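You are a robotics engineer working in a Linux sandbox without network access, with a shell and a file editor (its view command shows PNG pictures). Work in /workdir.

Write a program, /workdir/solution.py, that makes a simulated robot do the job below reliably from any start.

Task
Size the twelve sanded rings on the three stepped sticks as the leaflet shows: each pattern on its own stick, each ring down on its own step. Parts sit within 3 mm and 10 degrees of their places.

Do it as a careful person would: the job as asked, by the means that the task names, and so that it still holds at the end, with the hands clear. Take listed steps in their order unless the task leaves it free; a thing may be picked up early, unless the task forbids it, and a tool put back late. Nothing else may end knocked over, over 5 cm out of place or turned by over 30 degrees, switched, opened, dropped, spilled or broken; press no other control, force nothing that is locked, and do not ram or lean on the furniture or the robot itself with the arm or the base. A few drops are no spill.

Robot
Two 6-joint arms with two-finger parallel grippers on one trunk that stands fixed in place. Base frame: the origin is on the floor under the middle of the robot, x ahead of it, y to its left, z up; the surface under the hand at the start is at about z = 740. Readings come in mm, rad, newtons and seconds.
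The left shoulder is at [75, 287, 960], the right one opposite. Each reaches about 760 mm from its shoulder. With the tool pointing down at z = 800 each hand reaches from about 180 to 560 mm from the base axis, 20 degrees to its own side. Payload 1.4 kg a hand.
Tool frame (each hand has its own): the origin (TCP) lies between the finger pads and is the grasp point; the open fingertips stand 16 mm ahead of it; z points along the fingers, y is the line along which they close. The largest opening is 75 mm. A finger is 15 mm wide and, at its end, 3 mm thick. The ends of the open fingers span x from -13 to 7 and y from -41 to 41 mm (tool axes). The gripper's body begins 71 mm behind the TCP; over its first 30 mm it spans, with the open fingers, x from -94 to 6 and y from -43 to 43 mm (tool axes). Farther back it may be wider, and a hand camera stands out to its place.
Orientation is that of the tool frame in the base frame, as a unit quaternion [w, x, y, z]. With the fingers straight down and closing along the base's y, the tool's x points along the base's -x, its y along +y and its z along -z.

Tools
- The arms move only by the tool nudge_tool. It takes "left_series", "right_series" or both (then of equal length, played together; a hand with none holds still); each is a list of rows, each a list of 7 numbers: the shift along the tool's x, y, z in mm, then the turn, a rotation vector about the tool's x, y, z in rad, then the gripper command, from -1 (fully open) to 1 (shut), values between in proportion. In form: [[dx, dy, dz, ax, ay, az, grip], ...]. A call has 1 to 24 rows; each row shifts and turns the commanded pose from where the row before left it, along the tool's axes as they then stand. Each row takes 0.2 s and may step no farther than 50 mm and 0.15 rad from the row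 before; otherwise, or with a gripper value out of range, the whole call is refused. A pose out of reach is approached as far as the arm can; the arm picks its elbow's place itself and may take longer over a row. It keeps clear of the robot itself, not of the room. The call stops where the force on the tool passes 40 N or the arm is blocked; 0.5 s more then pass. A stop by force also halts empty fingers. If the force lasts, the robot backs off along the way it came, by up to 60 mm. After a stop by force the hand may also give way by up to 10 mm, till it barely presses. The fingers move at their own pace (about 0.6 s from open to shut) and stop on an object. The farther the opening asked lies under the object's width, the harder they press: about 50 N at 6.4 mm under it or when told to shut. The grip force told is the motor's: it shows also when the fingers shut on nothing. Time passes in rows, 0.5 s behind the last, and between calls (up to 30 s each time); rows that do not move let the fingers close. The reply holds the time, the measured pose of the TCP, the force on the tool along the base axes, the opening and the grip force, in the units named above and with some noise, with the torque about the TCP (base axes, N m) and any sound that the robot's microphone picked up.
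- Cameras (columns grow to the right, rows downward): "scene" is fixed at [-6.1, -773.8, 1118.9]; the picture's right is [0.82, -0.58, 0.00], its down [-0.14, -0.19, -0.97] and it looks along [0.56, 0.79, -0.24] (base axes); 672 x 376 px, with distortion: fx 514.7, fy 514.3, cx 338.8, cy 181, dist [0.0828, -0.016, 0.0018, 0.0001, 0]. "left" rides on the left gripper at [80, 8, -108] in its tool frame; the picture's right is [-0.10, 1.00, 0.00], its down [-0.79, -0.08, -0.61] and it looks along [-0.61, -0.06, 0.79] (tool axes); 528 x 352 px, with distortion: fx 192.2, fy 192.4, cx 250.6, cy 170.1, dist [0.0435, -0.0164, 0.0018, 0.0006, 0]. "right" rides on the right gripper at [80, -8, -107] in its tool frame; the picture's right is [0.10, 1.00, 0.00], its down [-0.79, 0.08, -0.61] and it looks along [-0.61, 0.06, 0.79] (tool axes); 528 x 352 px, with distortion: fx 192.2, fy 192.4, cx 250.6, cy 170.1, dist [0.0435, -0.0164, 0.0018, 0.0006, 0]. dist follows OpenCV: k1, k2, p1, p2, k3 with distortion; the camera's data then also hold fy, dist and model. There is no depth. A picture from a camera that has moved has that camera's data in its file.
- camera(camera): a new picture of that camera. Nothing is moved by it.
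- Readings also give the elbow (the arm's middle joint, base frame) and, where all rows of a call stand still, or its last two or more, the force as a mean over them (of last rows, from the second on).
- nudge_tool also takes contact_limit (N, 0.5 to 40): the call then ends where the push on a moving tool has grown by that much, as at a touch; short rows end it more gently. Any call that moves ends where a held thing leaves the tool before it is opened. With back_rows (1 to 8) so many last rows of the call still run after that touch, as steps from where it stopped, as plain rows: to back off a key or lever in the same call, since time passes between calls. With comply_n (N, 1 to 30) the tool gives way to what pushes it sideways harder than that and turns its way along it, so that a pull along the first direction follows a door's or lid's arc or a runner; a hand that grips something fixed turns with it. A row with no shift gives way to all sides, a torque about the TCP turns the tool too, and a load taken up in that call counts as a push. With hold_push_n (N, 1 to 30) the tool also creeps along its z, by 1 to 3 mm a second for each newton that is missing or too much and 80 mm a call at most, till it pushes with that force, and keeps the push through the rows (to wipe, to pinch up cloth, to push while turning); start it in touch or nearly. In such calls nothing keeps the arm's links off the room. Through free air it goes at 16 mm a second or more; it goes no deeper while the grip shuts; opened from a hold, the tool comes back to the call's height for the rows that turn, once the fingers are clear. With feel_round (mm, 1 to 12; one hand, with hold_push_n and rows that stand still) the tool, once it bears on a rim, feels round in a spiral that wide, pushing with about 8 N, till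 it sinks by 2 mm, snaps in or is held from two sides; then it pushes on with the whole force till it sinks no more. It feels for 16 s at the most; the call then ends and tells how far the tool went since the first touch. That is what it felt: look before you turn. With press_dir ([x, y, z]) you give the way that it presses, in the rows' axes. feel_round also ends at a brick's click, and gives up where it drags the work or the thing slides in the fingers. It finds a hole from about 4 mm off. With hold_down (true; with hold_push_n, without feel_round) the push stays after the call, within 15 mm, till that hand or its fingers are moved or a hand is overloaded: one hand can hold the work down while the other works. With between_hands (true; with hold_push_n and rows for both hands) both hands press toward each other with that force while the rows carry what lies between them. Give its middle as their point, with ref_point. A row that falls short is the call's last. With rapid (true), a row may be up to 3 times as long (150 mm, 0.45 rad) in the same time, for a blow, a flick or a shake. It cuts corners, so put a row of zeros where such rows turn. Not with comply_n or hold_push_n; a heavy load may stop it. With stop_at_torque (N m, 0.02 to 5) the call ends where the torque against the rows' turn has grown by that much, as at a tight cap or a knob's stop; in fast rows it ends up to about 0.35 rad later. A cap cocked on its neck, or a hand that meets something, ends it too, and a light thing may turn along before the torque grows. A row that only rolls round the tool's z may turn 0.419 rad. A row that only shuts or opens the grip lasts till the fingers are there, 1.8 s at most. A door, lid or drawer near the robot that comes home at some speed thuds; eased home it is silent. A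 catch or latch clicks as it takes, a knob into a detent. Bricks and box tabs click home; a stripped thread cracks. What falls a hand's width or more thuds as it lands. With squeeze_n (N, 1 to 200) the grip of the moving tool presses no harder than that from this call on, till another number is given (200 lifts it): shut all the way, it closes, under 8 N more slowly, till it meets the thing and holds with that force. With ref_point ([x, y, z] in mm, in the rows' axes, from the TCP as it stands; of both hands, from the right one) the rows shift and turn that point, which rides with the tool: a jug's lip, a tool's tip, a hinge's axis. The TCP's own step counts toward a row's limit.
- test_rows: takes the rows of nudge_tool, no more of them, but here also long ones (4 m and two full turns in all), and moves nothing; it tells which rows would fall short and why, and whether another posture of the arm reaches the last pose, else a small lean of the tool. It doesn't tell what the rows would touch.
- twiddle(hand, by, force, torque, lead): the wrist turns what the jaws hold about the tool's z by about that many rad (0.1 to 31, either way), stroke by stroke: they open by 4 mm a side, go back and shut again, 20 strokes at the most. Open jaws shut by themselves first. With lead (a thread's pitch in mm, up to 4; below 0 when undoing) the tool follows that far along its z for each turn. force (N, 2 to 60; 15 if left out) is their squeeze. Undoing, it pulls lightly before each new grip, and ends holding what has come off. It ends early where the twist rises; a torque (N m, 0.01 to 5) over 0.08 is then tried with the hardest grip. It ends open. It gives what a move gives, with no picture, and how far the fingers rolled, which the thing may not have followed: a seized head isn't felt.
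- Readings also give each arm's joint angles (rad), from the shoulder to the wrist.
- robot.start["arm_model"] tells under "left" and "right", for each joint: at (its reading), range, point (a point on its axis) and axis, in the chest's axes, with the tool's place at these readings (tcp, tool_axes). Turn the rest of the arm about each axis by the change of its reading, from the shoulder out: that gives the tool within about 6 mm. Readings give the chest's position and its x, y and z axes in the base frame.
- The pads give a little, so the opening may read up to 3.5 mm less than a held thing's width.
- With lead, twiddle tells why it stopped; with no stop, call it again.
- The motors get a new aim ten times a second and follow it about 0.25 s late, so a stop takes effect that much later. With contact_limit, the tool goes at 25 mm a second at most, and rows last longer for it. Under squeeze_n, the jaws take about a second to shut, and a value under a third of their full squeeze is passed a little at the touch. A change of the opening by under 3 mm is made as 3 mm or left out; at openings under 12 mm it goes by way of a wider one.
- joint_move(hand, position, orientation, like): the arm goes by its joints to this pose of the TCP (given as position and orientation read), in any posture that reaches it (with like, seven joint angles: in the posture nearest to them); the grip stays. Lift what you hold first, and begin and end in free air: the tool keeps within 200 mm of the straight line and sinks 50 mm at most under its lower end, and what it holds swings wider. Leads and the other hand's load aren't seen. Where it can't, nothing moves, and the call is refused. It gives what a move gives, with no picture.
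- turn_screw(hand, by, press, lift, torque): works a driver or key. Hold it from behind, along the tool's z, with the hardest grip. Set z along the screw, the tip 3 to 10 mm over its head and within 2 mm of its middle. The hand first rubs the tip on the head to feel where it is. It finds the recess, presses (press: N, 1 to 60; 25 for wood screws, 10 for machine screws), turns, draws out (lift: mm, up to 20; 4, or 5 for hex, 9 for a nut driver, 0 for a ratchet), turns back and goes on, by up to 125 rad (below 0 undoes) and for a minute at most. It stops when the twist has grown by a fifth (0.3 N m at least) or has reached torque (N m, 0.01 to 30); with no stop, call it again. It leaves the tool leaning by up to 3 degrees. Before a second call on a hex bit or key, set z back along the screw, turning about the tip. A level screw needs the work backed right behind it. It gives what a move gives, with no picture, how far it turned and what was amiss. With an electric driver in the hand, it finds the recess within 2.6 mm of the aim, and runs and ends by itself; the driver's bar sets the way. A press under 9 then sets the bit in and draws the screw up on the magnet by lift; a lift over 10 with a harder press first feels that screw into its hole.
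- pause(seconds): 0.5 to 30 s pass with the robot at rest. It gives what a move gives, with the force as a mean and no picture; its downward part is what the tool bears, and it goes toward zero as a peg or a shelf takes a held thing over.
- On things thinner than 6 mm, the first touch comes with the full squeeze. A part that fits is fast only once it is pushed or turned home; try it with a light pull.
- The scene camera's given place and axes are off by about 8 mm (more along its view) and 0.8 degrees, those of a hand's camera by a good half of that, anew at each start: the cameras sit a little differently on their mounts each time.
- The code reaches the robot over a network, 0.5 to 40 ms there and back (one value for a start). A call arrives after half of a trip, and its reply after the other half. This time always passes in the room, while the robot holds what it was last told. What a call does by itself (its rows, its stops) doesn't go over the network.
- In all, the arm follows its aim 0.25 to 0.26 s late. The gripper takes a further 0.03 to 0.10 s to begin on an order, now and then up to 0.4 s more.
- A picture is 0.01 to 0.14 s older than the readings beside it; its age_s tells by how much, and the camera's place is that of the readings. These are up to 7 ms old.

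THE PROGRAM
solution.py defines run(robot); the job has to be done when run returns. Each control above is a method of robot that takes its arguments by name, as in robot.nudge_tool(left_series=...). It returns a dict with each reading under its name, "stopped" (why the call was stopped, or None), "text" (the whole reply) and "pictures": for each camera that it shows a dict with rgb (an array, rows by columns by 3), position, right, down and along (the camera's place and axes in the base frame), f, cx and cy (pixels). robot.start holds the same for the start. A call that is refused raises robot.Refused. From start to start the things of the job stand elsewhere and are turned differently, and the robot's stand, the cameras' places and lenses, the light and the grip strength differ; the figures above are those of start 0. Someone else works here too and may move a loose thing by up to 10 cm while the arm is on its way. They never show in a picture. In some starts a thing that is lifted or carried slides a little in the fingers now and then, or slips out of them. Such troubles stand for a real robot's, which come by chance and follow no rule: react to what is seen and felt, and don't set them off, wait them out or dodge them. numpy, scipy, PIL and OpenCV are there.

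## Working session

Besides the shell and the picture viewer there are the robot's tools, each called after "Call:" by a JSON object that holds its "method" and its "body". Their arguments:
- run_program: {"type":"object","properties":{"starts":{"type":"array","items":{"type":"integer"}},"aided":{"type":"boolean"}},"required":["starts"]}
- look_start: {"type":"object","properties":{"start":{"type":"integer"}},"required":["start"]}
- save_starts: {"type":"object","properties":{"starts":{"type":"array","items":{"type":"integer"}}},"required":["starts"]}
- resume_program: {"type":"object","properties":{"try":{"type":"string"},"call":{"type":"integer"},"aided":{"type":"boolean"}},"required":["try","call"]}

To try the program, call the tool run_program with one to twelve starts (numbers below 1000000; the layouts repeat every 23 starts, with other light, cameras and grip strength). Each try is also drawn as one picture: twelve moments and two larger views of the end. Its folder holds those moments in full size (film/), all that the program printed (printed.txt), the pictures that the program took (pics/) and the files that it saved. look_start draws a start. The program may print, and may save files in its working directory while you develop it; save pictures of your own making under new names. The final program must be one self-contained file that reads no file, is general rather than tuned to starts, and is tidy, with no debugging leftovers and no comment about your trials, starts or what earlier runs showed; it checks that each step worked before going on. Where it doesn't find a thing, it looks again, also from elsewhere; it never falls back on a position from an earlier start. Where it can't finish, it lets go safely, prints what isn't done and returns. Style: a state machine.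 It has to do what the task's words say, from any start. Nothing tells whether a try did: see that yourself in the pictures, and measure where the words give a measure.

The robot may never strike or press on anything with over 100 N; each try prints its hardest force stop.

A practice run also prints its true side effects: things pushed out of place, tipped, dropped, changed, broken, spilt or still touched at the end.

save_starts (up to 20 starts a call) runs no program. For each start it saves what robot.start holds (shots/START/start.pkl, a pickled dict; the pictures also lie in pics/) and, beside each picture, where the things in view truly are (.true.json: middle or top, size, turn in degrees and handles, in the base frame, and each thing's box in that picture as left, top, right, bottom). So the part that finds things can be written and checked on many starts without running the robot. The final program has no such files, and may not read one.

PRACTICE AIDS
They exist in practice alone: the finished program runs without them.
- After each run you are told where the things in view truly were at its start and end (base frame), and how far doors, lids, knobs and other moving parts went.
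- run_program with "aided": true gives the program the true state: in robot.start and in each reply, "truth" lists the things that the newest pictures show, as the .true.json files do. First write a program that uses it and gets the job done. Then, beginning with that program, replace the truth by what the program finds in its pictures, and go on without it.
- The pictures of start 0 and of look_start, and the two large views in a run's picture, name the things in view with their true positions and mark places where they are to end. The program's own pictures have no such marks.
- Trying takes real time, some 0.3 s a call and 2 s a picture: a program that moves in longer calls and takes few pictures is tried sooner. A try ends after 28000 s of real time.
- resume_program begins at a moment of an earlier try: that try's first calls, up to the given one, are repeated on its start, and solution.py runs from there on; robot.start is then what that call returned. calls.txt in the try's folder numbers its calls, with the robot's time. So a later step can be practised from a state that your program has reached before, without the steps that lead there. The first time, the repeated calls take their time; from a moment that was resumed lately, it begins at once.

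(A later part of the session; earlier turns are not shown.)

Call:
{"method": "run_program", "body": {"starts": [1001,1002,1003,1004,1005,1006,1007,1008]}}

```text
start 1001: the program ran to its end; ended at 750 s after 474 calls; force stops 0; side effects: none; picture: runs/015_start1001/film.png
truly, at the start (base frame, mm): largest plain band middle [473.0, -182.0, 745.0], turned -13.0 degrees; large plain band middle [369.0, 9.0, 745.0], turned -122.0 degrees; medium plain band middle [386.0, -155.0, 745.0], turned -170.0 degrees; small plain band middle [442.0, 4.0, 745.0], turned -3.0 degrees; largest beaded band middle [519.0, 51.0, 747.0], turned 15.0 degrees; large beaded band middle [463.0, -338.0, 746.0], turned -113.0 degrees; medium beaded band middle [480.0, 147.0, 747.0], turned 26.0 degrees; small beaded band middle [489.0, -234.0, 747.0], turned 133.0 degrees; largest turquoise ring middle [457.0, -90.0, 746.0], turned -134.0 degrees; large turquoise ring middle [493.0, 1.0, 746.0], turned -108.0 degrees; medium turquoise ring middle [356.0, -73.0, 745.0], turned 6.0 degrees; small turquoise ring middle [555.0, 117.0, 746.0], turned -57.0 degrees; brass thumb nut middle [557.0, -410.0, 748.0], turned 90.0 degrees; emery drum middle [462.0, -495.0, 774.0], turned -90.0 degrees
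truly, at the end (base frame, mm): largest plain band middle [625.0, 25.0, 779.0], turned 25.0 degrees; large plain band middle [625.0, 25.0, 795.0], turned -109.0 degrees; medium plain band middle [625.0, 25.0, 812.0], turned -134.0 degrees; small plain band middle [625.0, 25.0, 829.0], turned 8.0 degrees; largest beaded band middle [625.0, -59.0, 780.0], turned 1.0 degrees; large beaded band middle [625.0, -60.0, 797.0], turned -85.0 degrees; medium beaded band middle [625.0, -60.0, 814.0], turned 2.0 degrees; small beaded band middle [625.0, -60.0, 831.0], turned 147.0 degrees; largest turquoise ring middle [623.0, -145.0, 779.0], turned -92.0 degrees; large turquoise ring middle [623.0, -145.0, 796.0], turned -92.0 degrees; medium turquoise ring middle [623.0, -145.0, 813.0], turned -91.0 degrees; small turquoise ring middle [623.0, -145.0, 830.0], turned -90.0 degrees; emery drum middle [462.0, -495.0, 774.0], turned -90.0 degrees; steel flange middle [462.0, -555.0, 765.0], turned -90.0 degrees; brass thumb nut middle [557.0, -410.0, 748.0], turned 90.0 degrees; brass thumb nut middle [557.0, -468.0, 748.0], turned 90.0 degrees
t 750 calls 475 cpu 20 {'aim': 12, 'seat': 12, 'face_stone': 4}

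start 1002: the program ran to its end; ended at 736 s after 463 calls; force stops 0; side effects: none; picture: runs/015_start1002/film.png
truly, at the start (base frame, mm): largest plain band middle [463.0, 169.0, 745.0], turned -83.0 degrees; large plain band middle [501.0, 55.0, 745.0], turned -82.0 degrees; medium plain band middle [467.0, -64.0, 745.0], turned -50.0 degrees; small plain band middle [305.0, 93.0, 745.0], turned -20.0 degrees; largest beaded band middle [340.0, -79.0, 746.0], turned -66.0 degrees; large beaded band middle [500.0, -1.0, 747.0], turned 175.0 degrees; medium beaded band middle [382.0, -149.0, 746.0], turned 45.0 degrees; small beaded band middle [595.0, 161.0, 746.0], turned -77.0 degrees; largest turquoise ring middle [652.0, -258.0, 745.0], turned -138.0 degrees; large turquoise ring middle [350.0, 99.0, 745.0], turned 23.0 degrees; medium turquoise ring middle [338.0, -162.0, 745.0], turned 172.0 degrees; small turquoise ring middle [334.0, 42.0, 745.0], turned 7.0 degrees
truly, at the end (base frame, mm): largest plain band middle [625.0, 75.0, 779.0], turned -88.0 degrees; large plain band middle [625.0, 75.0, 795.0], turned -72.0 degrees; medium plain band middle [625.0, 75.0, 812.0], turned -28.0 degrees; small plain band middle [625.0, 75.0, 829.0], turned 13.0 degrees; largest beaded band middle [625.0, -10.0, 780.0], turned -80.0 degrees; large beaded band middle [625.0, -10.0, 797.0], turned 166.0 degrees; medium beaded band middle [625.0, -10.0, 814.0], turned 50.0 degrees; small beaded band middle [625.0, -10.0, 831.0], turned -94.0 degrees; largest turquoise ring middle [623.0, -95.0, 779.0], turned -94.0 degrees; large turquoise ring middle [623.0, -95.0, 796.0], turned -93.0 degrees; medium turquoise ring middle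 [623.0, -95.0, 813.0], turned -92.0 degrees; small turquoise ring middle [623.0, -95.0, 830.0], turned -91.0 degrees; emery drum middle [462.0, -445.0, 774.0], turned -90.0 degrees; steel flange middle [462.0, -505.0, 765.0], turned -90.0 degrees; hard felt wheel middle [462.0, -570.0, 772.0], turned -90.0 degrees; brass thumb nut middle [557.0, -360.0, 748.0], turned 90.0 degrees
t 736 calls 464 cpu 20 {'aim': 12, 'seat': 12, 'face_stone': 5}

start 1003: the program ran to its end; ended at 850 s after 542 calls; force stops 0; side effects: none; picture: runs/015_start1003/film.png
truly, at the start (base frame, mm): largest plain band middle [356.0, 79.0, 745.0], turned 78.0 degrees; large plain band middle [465.0, -81.0, 745.0], turned 69.0 degrees; medium plain band middle [539.0, 55.0, 745.0], turned -164.0 degrees; small plain band middle [314.0, 136.0, 745.0], turned -112.0 degrees; largest beaded band middle [640.0, -200.0, 746.0], turned -117.0 degrees; large beaded band middle [551.0, 3.0, 747.0], turned -51.0 degrees; medium beaded band middle [449.0, 268.0, 746.0], turned -25.0 degrees; small beaded band middle [378.0, -138.0, 746.0], turned 165.0 degrees; largest turquoise ring middle [489.0, -151.0, 746.0], turned 133.0 degrees; large turquoise ring middle [480.0, 58.0, 746.0], turned 62.0 degrees; medium turquoise ring middle [497.0, 185.0, 746.0], turned -166.0 degrees; small turquoise ring middle [528.0, 139.0, 746.0], turned -42.0 degrees; emery drum middle [462.0, -445.0, 774.0], turned -90.0 degrees; steel flange middle [462.0, -505.0, 765.0], turned -90.0 degrees; hard felt wheel middle [462.0, -570.0, 772.0], turned -90.0 degrees; brass thumb nut middle [557.0, -418.0, 748.0], turned 90.0 degrees
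truly, at the end (base frame, mm): largest plain band middle [625.0, 75.0, 779.0], turned 88.0 degrees; large plain band middle [625.0, 75.0, 795.0], turned 92.0 degrees; medium plain band middle [625.0, 75.0, 812.0], turned -156.0 degrees; small plain band middle [625.0, 75.0, 829.0], turned -101.0 degrees; largest beaded band middle [625.0, -10.0, 780.0], turned -100.0 degrees; large beaded band middle [625.0, -10.0, 797.0], turned -39.0 degrees; medium beaded band middle [625.0, -10.0, 814.0], turned -50.0 degrees; small beaded band middle [625.0, -10.0, 831.0], turned 164.0 degrees; largest turquoise ring middle [623.0, -95.0, 779.0], turned -92.0 degrees; large turquoise ring middle [623.0, -95.0, 796.0], turned -90.0 degrees; medium turquoise ring middle [623.0, -95.0, 813.0], turned -91.0 degrees; small turquoise ring middle [623.0, -95.0, 830.0], turned -86.0 degrees; emery drum middle [462.0, -445.0, 774.0], turned -90.0 degrees; steel flange middle [462.0, -505.0, 765.0], turned -90.0 degrees; hard felt wheel middle [462.0, -570.0, 772.0], turned -90.0 degrees; brass thumb nut middle [557.0, -360.0, 748.0], turned 90.0 degrees
t 850 calls 543 cpu 32 {'aim': 14, 'set_down': 2, 'seat': 12, 'face_stone': 4}

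start 1004: the program ran to its end; ended at 732 s after 453 calls; force stops 0; side effects: none; picture: runs/015_start1004/film.png
truly, at the start (base frame, mm): largest plain band middle [321.0, -96.0, 745.0], turned 5.0 degrees; large plain band middle [487.0, -321.0, 745.0], turned 108.0 degrees; medium plain band middle [364.0, 20.0, 745.0], turned -40.0 degrees; small plain band middle [503.0, -238.0, 745.0], turned 115.0 degrees; largest beaded band middle [631.0, 118.0, 746.0], turned 71.0 degrees; large beaded band middle [345.0, -212.0, 746.0], turned 66.0 degrees; medium beaded band middle [489.0, 78.0, 747.0], turned -80.0 degrees; small beaded band middle [308.0, 123.0, 746.0], turned -11.0 degrees; largest turquoise ring middle [510.0, -92.0, 746.0], turned -131.0 degrees; large turquoise ring middle [590.0, -297.0, 745.0], turned 103.0 degrees; medium turquoise ring middle [483.0, 27.0, 746.0], turned -73.0 degrees; small turquoise ring middle [472.0, -192.0, 746.0], turned -155.0 degrees; emery drum middle [462.0, -495.0, 774.0], turned -90.0 degrees; brass thumb nut middle [557.0, -410.0, 748.0], turned 90.0 degrees; brass thumb nut middle [557.0, -468.0, 748.0], turned 90.0 degrees; steel flange middle [462.0, -555.0, 765.0], turned -90.0 degrees
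truly, at the end (base frame, mm): largest plain band middle [625.0, 25.0, 779.0], turned 38.0 degrees; large plain band middle [625.0, 25.0, 795.0], turned 141.0 degrees; medium plain band middle [625.0, 25.0, 812.0], turned -25.0 degrees; small plain band middle [625.0, 25.0, 829.0], turned 139.0 degrees; largest beaded band middle [625.0, -60.0, 780.0], turned 57.0 degrees; large beaded band middle [625.0, -60.0, 797.0], turned 69.0 degrees; medium beaded band middle [625.0, -60.0, 814.0], turned -99.0 degrees; small beaded band middle [625.0, -60.0, 831.0], turned -47.0 degrees; largest turquoise ring middle [623.0, -145.0, 779.0], turned -92.0 degrees; large turquoise ring middle [623.0, -145.0, 796.0], turned -93.0 degrees; medium turquoise ring middle [623.0, -145.0, 813.0], turned -93.0 degrees; small turquoise ring middle [623.0, -145.0, 830.0], turned -95.0 degrees; emery drum middle [462.0, -495.0, 774.0], turned -90.0 degrees; steel flange middle [462.0, -555.0, 765.0], turned -90.0 degrees; brass thumb nut middle [557.0, -410.0, 748.0], turned 90.0 degrees; brass thumb nut middle [557.0, -468.0, 748.0], turned 90.0 degrees
t 732 calls 454 cpu 28 {'aim': 14, 'seat': 12, 'face_stone': 4, 'set_down': 1}

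start 1005: the program ran to its end; ended at 893 s after 534 calls; force stops 0; side effects: none; picture: runs/015_start1005/film.png
truly, at the start (base frame, mm): largest plain band middle [420.0, 40.0, 745.0], turned -176.0 degrees; large plain band middle [540.0, -327.0, 745.0], turned -132.0 degrees; medium plain band middle [581.0, -243.0, 745.0], turned -90.0 degrees; small plain band middle [318.0, -112.0, 745.0], turned 61.0 degrees; largest beaded band middle [455.0, -132.0, 747.0], turned -97.0 degrees; large beaded band middle [603.0, -359.0, 746.0], turned -55.0 degrees; medium beaded band middle [370.0, -263.0, 746.0], turned -21.0 degrees; small beaded band middle [465.0, 95.0, 747.0], turned 159.0 degrees; largest turquoise ring middle [387.0, -146.0, 745.0], turned 123.0 degrees; large turquoise ring middle [289.0, 33.0, 745.0], turned -3.0 degrees; medium turquoise ring middle [463.0, -76.0, 746.0], turned -1.0 degrees; small turquoise ring middle [472.0, 199.0, 745.0], turned 6.0 degrees; emery drum middle [462.0, -495.0, 774.0], turned -90.0 degrees; brass thumb nut middle [557.0, -410.0, 748.0], turned 90.0 degrees
truly, at the end (base frame, mm): largest plain band middle [625.0, 25.0, 779.0], turned -162.0 degrees; large plain band middle [625.0, 25.0, 795.0], turned -102.0 degrees; medium plain band middle [625.0, 25.0, 812.0], turned -65.0 degrees; small plain band middle [625.0, 25.0, 829.0], turned 92.0 degrees; largest beaded band middle [625.0, -60.0, 780.0], turned -97.0 degrees; large beaded band middle [625.0, -60.0, 797.0], turned -24.0 degrees; medium beaded band middle [625.0, -60.0, 814.0], turned -3.0 degrees; small beaded band middle [625.0, -60.0, 831.0], turned 138.0 degrees; largest turquoise ring middle [623.0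, -144.0, 779.0], turned -94.0 degrees; large turquoise ring middle [623.0, -145.0, 796.0], turned -91.0 degrees; medium turquoise ring middle [623.0, -145.0, 813.0], turned -93.0 degrees; small turquoise ring middle [623.0, -145.0, 830.0], turned -93.0 degrees; emery drum middle [462.0, -495.0, 774.0], turned -90.0 degrees; steel flange middle [462.0, -555.0, 765.0], turned -90.0 degrees; brass thumb nut middle [557.0, -410.0, 748.0], turned 90.0 degrees; brass thumb nut middle [557.0, -468.0, 748.0], turned 90.0 degrees
t 893 calls 535 cpu 35 {'search': 2, 'aim': 15, 'set_down': 2, 'seat': 12, 'face_stone': 4}

start 1006: the program ran to its end; ended at 776 s after 468 calls; force stops 0; side effects: none; picture: runs/015_start1006/film.png
truly, at the start (base frame, mm): largest plain band middle [460.0, 288.0, 745.0], turned 137.0 degrees; large plain band middle [328.0, -56.0, 745.0], turned 62.0 degrees; medium plain band middle [506.0, -28.0, 745.0], turned -59.0 degrees; small plain band middle [389.0, 17.0, 745.0], turned 81.0 degrees; largest beaded band middle [536.0, -117.0, 747.0], turned 9.0 degrees; large beaded band middle [372.0, -128.0, 746.0], turned 163.0 degrees; medium beaded band middle [320.0, -155.0, 746.0], turned -68.0 degrees; small beaded band middle [544.0, -352.0, 746.0], turned -50.0 degrees; largest turquoise ring middle [452.0, -120.0, 746.0], turned 105.0 degrees; large turquoise ring middle [445.0, 237.0, 745.0], turned -155.0 degrees; medium turquoise ring middle [508.0, 228.0, 745.0], turned 82.0 degrees; small turquoise ring middle [378.0, -75.0, 745.0], turned -151.0 degrees; emery drum middle [462.0, -495.0, 774.0], turned -90.0 degrees; steel flange middle [462.0, -555.0, 765.0], turned -90.0 degrees; hard felt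 wheel middle [462.0, -620.0, 772.0], turned -90.0 degrees; brass thumb nut middle [557.0, -410.0, 748.0], turned 90.0 degrees
truly, at the end (base frame, mm): largest plain band middle [625.0, 25.0, 779.0], turned 98.0 degrees; large plain band middle [625.0, 25.0, 795.0], turned 87.0 degrees; medium plain band middle [625.0, 25.0, 812.0], turned -48.0 degrees; small plain band middle [625.0, 25.0, 829.0], turned 94.0 degrees; largest beaded band middle [625.0, -60.0, 780.0], turned 10.0 degrees; large beaded band middle [625.0, -60.0, 797.0], turned 157.0 degrees; medium beaded band middle [625.0, -60.0, 814.0], turned -74.0 degrees; small beaded band middle [625.0, -60.0, 831.0], turned -21.0 degrees; largest turquoise ring middle [623.0, -145.0, 779.0], turned -92.0 degrees; large turquoise ring middle [623.0, -145.0, 796.0], turned -92.0 degrees; medium turquoise ring middle [623.0, -145.0, 813.0], turned -91.0 degrees; small turquoise ring middle [623.0, -145.0, 830.0], turned -90.0 degrees; emery drum middle [462.0, -495.0, 774.0], turned -90.0 degrees; steel flange middle [462.0, -555.0, 765.0], turned -90.0 degrees; brass thumb nut middle [557.0, -410.0, 748.0], turned 90.0 degrees; brass thumb nut middle [557.0, -468.0, 748.0], turned 90.0 degrees
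t 776 calls 469 cpu 36 {'aim': 15, 'set_down': 3, 'seat': 12, 'face_stone': 4}

start 1007: the program ran to its end; ended at 765 s after 462 calls; force stops 0; side effects: none; picture: runs/015_start1007/film.png
truly, at the start (base frame, mm): largest plain band middle [459.0, 127.0, 745.0], turned -19.0 degrees; large plain band middle [500.0, -142.0, 745.0], turned -47.0 degrees; medium plain band middle [392.0, 21.0, 745.0], turned 176.0 degrees; small plain band middle [370.0, 158.0, 745.0], turned -122.0 degrees; largest beaded band middle [513.0, 113.0, 747.0], turned -101.0 degrees; large beaded band middle [334.0, -79.0, 746.0], turned -77.0 degrees; medium beaded band middle [335.0, -141.0, 746.0], turned -153.0 degrees; small beaded band middle [571.0, 255.0, 746.0], turned 149.0 degrees; largest turquoise ring middle [367.0, -278.0, 745.0], turned 95.0 degrees; large turquoise ring middle [296.0, 95.0, 745.0], turned 93.0 degrees; medium turquoise ring middle [475.0, -38.0, 746.0], turned -156.0 degrees; small turquoise ring middle [494.0, 44.0, 746.0], turned -161.0 degrees
truly, at the end (base frame, mm): largest plain band middle [625.0, 75.0, 779.0], turned -18.0 degrees; large plain band middle [625.0, 75.0, 795.0], turned -23.0 degrees; medium plain band middle [625.0, 75.0, 812.0], turned -164.0 degrees; small plain band middle [625.0, 75.0, 829.0], turned -119.0 degrees; largest beaded band middle [625.0, -10.0, 780.0], turned -94.0 degrees; large beaded band middle [625.0, -10.0, 797.0], turned -49.0 degrees; medium beaded band middle [625.0, -10.0, 814.0], turned -118.0 degrees; small beaded band middle [625.0, -10.0, 831.0], turned 127.0 degrees; largest turquoise ring middle [623.0, -95.0, 779.0], turned -93.0 degrees; large turquoise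 ring middle [623.0, -95.0, 796.0], turned -92.0 degrees; medium turquoise ring middle [623.0, -95.0, 813.0], turned -93.0 degrees; small turquoise ring middle [623.0, -95.0, 830.0], turned -92.0 degrees; emery drum middle [462.0, -445.0, 774.0], turned -90.0 degrees; steel flange middle [462.0, -505.0, 765.0], turned -90.0 degrees; hard felt wheel middle [462.0, -570.0, 772.0], turned -90.0 degrees; brass thumb nut middle [557.0, -360.0, 748.0], turned 90.0 degrees
t 765 calls 463 cpu 29 {'aim': 14, 'set_down': 2, 'seat': 12, 'face_stone': 4}

start 1008: the program ran to its end; ended at 903 s after 564 calls; force stops 0; side effects: none; picture: runs/015_start1008/film.png
truly, at the start (base frame, mm): largest plain band middle [359.0, -86.0, 745.0], turned 9.0 degrees; large plain band middle [516.0, 163.0, 745.0], turned 7.0 degrees; medium plain band middle [607.0, 203.0, 745.0], turned 143.0 degrees; small plain band middle [537.0, 30.0, 745.0], turned -163.0 degrees; largest beaded band middle [361.0, 14.0, 746.0], turned 37.0 degrees; large beaded band middle [553.0, -76.0, 747.0], turned 131.0 degrees; medium beaded band middle [409.0, 274.0, 746.0], turned -159.0 degrees; small beaded band middle [389.0, -191.0, 746.0], turned -25.0 degrees; largest turquoise ring middle [505.0, -183.0, 746.0], turned -164.0 degrees; large turquoise ring middle [463.0, -1.0, 746.0], turned 53.0 degrees; medium turquoise ring middle [580.0, -264.0, 745.0], turned 41.0 degrees; small turquoise ring middle [585.0, 256.0, 745.0], turned 138.0 degrees
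truly, at the end (base frame, mm): largest plain band middle [625.0, 75.0, 779.0], turned 41.0 degrees; large plain band middle [625.0, 75.0, 795.0], turned 1.0 degrees; medium plain band middle [625.0, 75.0, 812.0], turned 127.0 degrees; small plain band middle [625.0, 75.0, 829.0], turned -156.0 degrees; largest beaded band middle [625.0, -10.0, 780.0], turned 19.0 degrees; large beaded band middle [625.0, -10.0, 797.0], turned 146.0 degrees; medium beaded band middle [625.0, -10.0, 814.0], turned 176.0 degrees; small beaded band middle [625.0, -10.0, 831.0], turned -18.0 degrees; largest turquoise ring middle [623.0, -95.0, 779.0], turned -92.0 degrees; large turquoise ring middle [623.0, -95.0, 796.0], turned -89.0 degrees; medium turquoise ring middle [623.0, -95.0, 813.0], turned -92.0 degrees; small turquoise ring middle [623.0, -95.0, 830.0], turned -90.0 degrees; emery drum middle [462.0, -445.0, 774.0], turned -90.0 degrees; steel flange middle [462.0, -505.0, 765.0], turned -90.0 degrees; hard felt wheel middle [462.0, -570.0, 772.0], turned -90.0 degrees; brass thumb nut middle [557.0, -360.0, 748.0], turned 90.0 degrees
t 903 calls 565 cpu 34 {'aim': 16, 'seat': 12, 'face_stone': 4, 'set_down': 2}
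```

```bash
cd /workdir; ls; ls src dev; wc -l src/*
```

```text
dev
pics
runs
shots
solution.py
src
start0
v
dev:
acc.pkl
an1.py
ba.py
build.py
c1.py
c2.py
cache.py
common.py
det.pkl
dims.json
e1.py
e2.py
e3.py
exlib.py
f1.py
f2.py
f3.py
f4.py
faults.py
feat.pkl
fing.pkl
fingfit.pkl
fix.py
geo.py
k1.py
k2.py
k3.py
k4.py
k5.py
k6.py
kin.pkl
kin.py
loc.py
m1.py
m2.py
m3.py
m4.py
mont.py
p0.py
p1.py
p2.py
r1.py
replay.py
replay2.py
s1.py
spy.py
stands.pkl
t1.py
t2.py
t3.py
t4.py
t5.py
t6.py
t7.py
t8.py
t9.py
trace.py
v1.py
v2.py
v3.py
v4.py
v5.py
v6.py
v7.py
v8.py
v9.py
vis0.py
x1.py
x2.py

src:
a_core.py
b_rings.py
c_arm.py
d_plan.py
e_job.py
  381 src/a_core.py
  216 src/b_rings.py
  197 src/c_arm.py
  178 src/d_plan.py
  320 src/e_job.py
 1292 total
```

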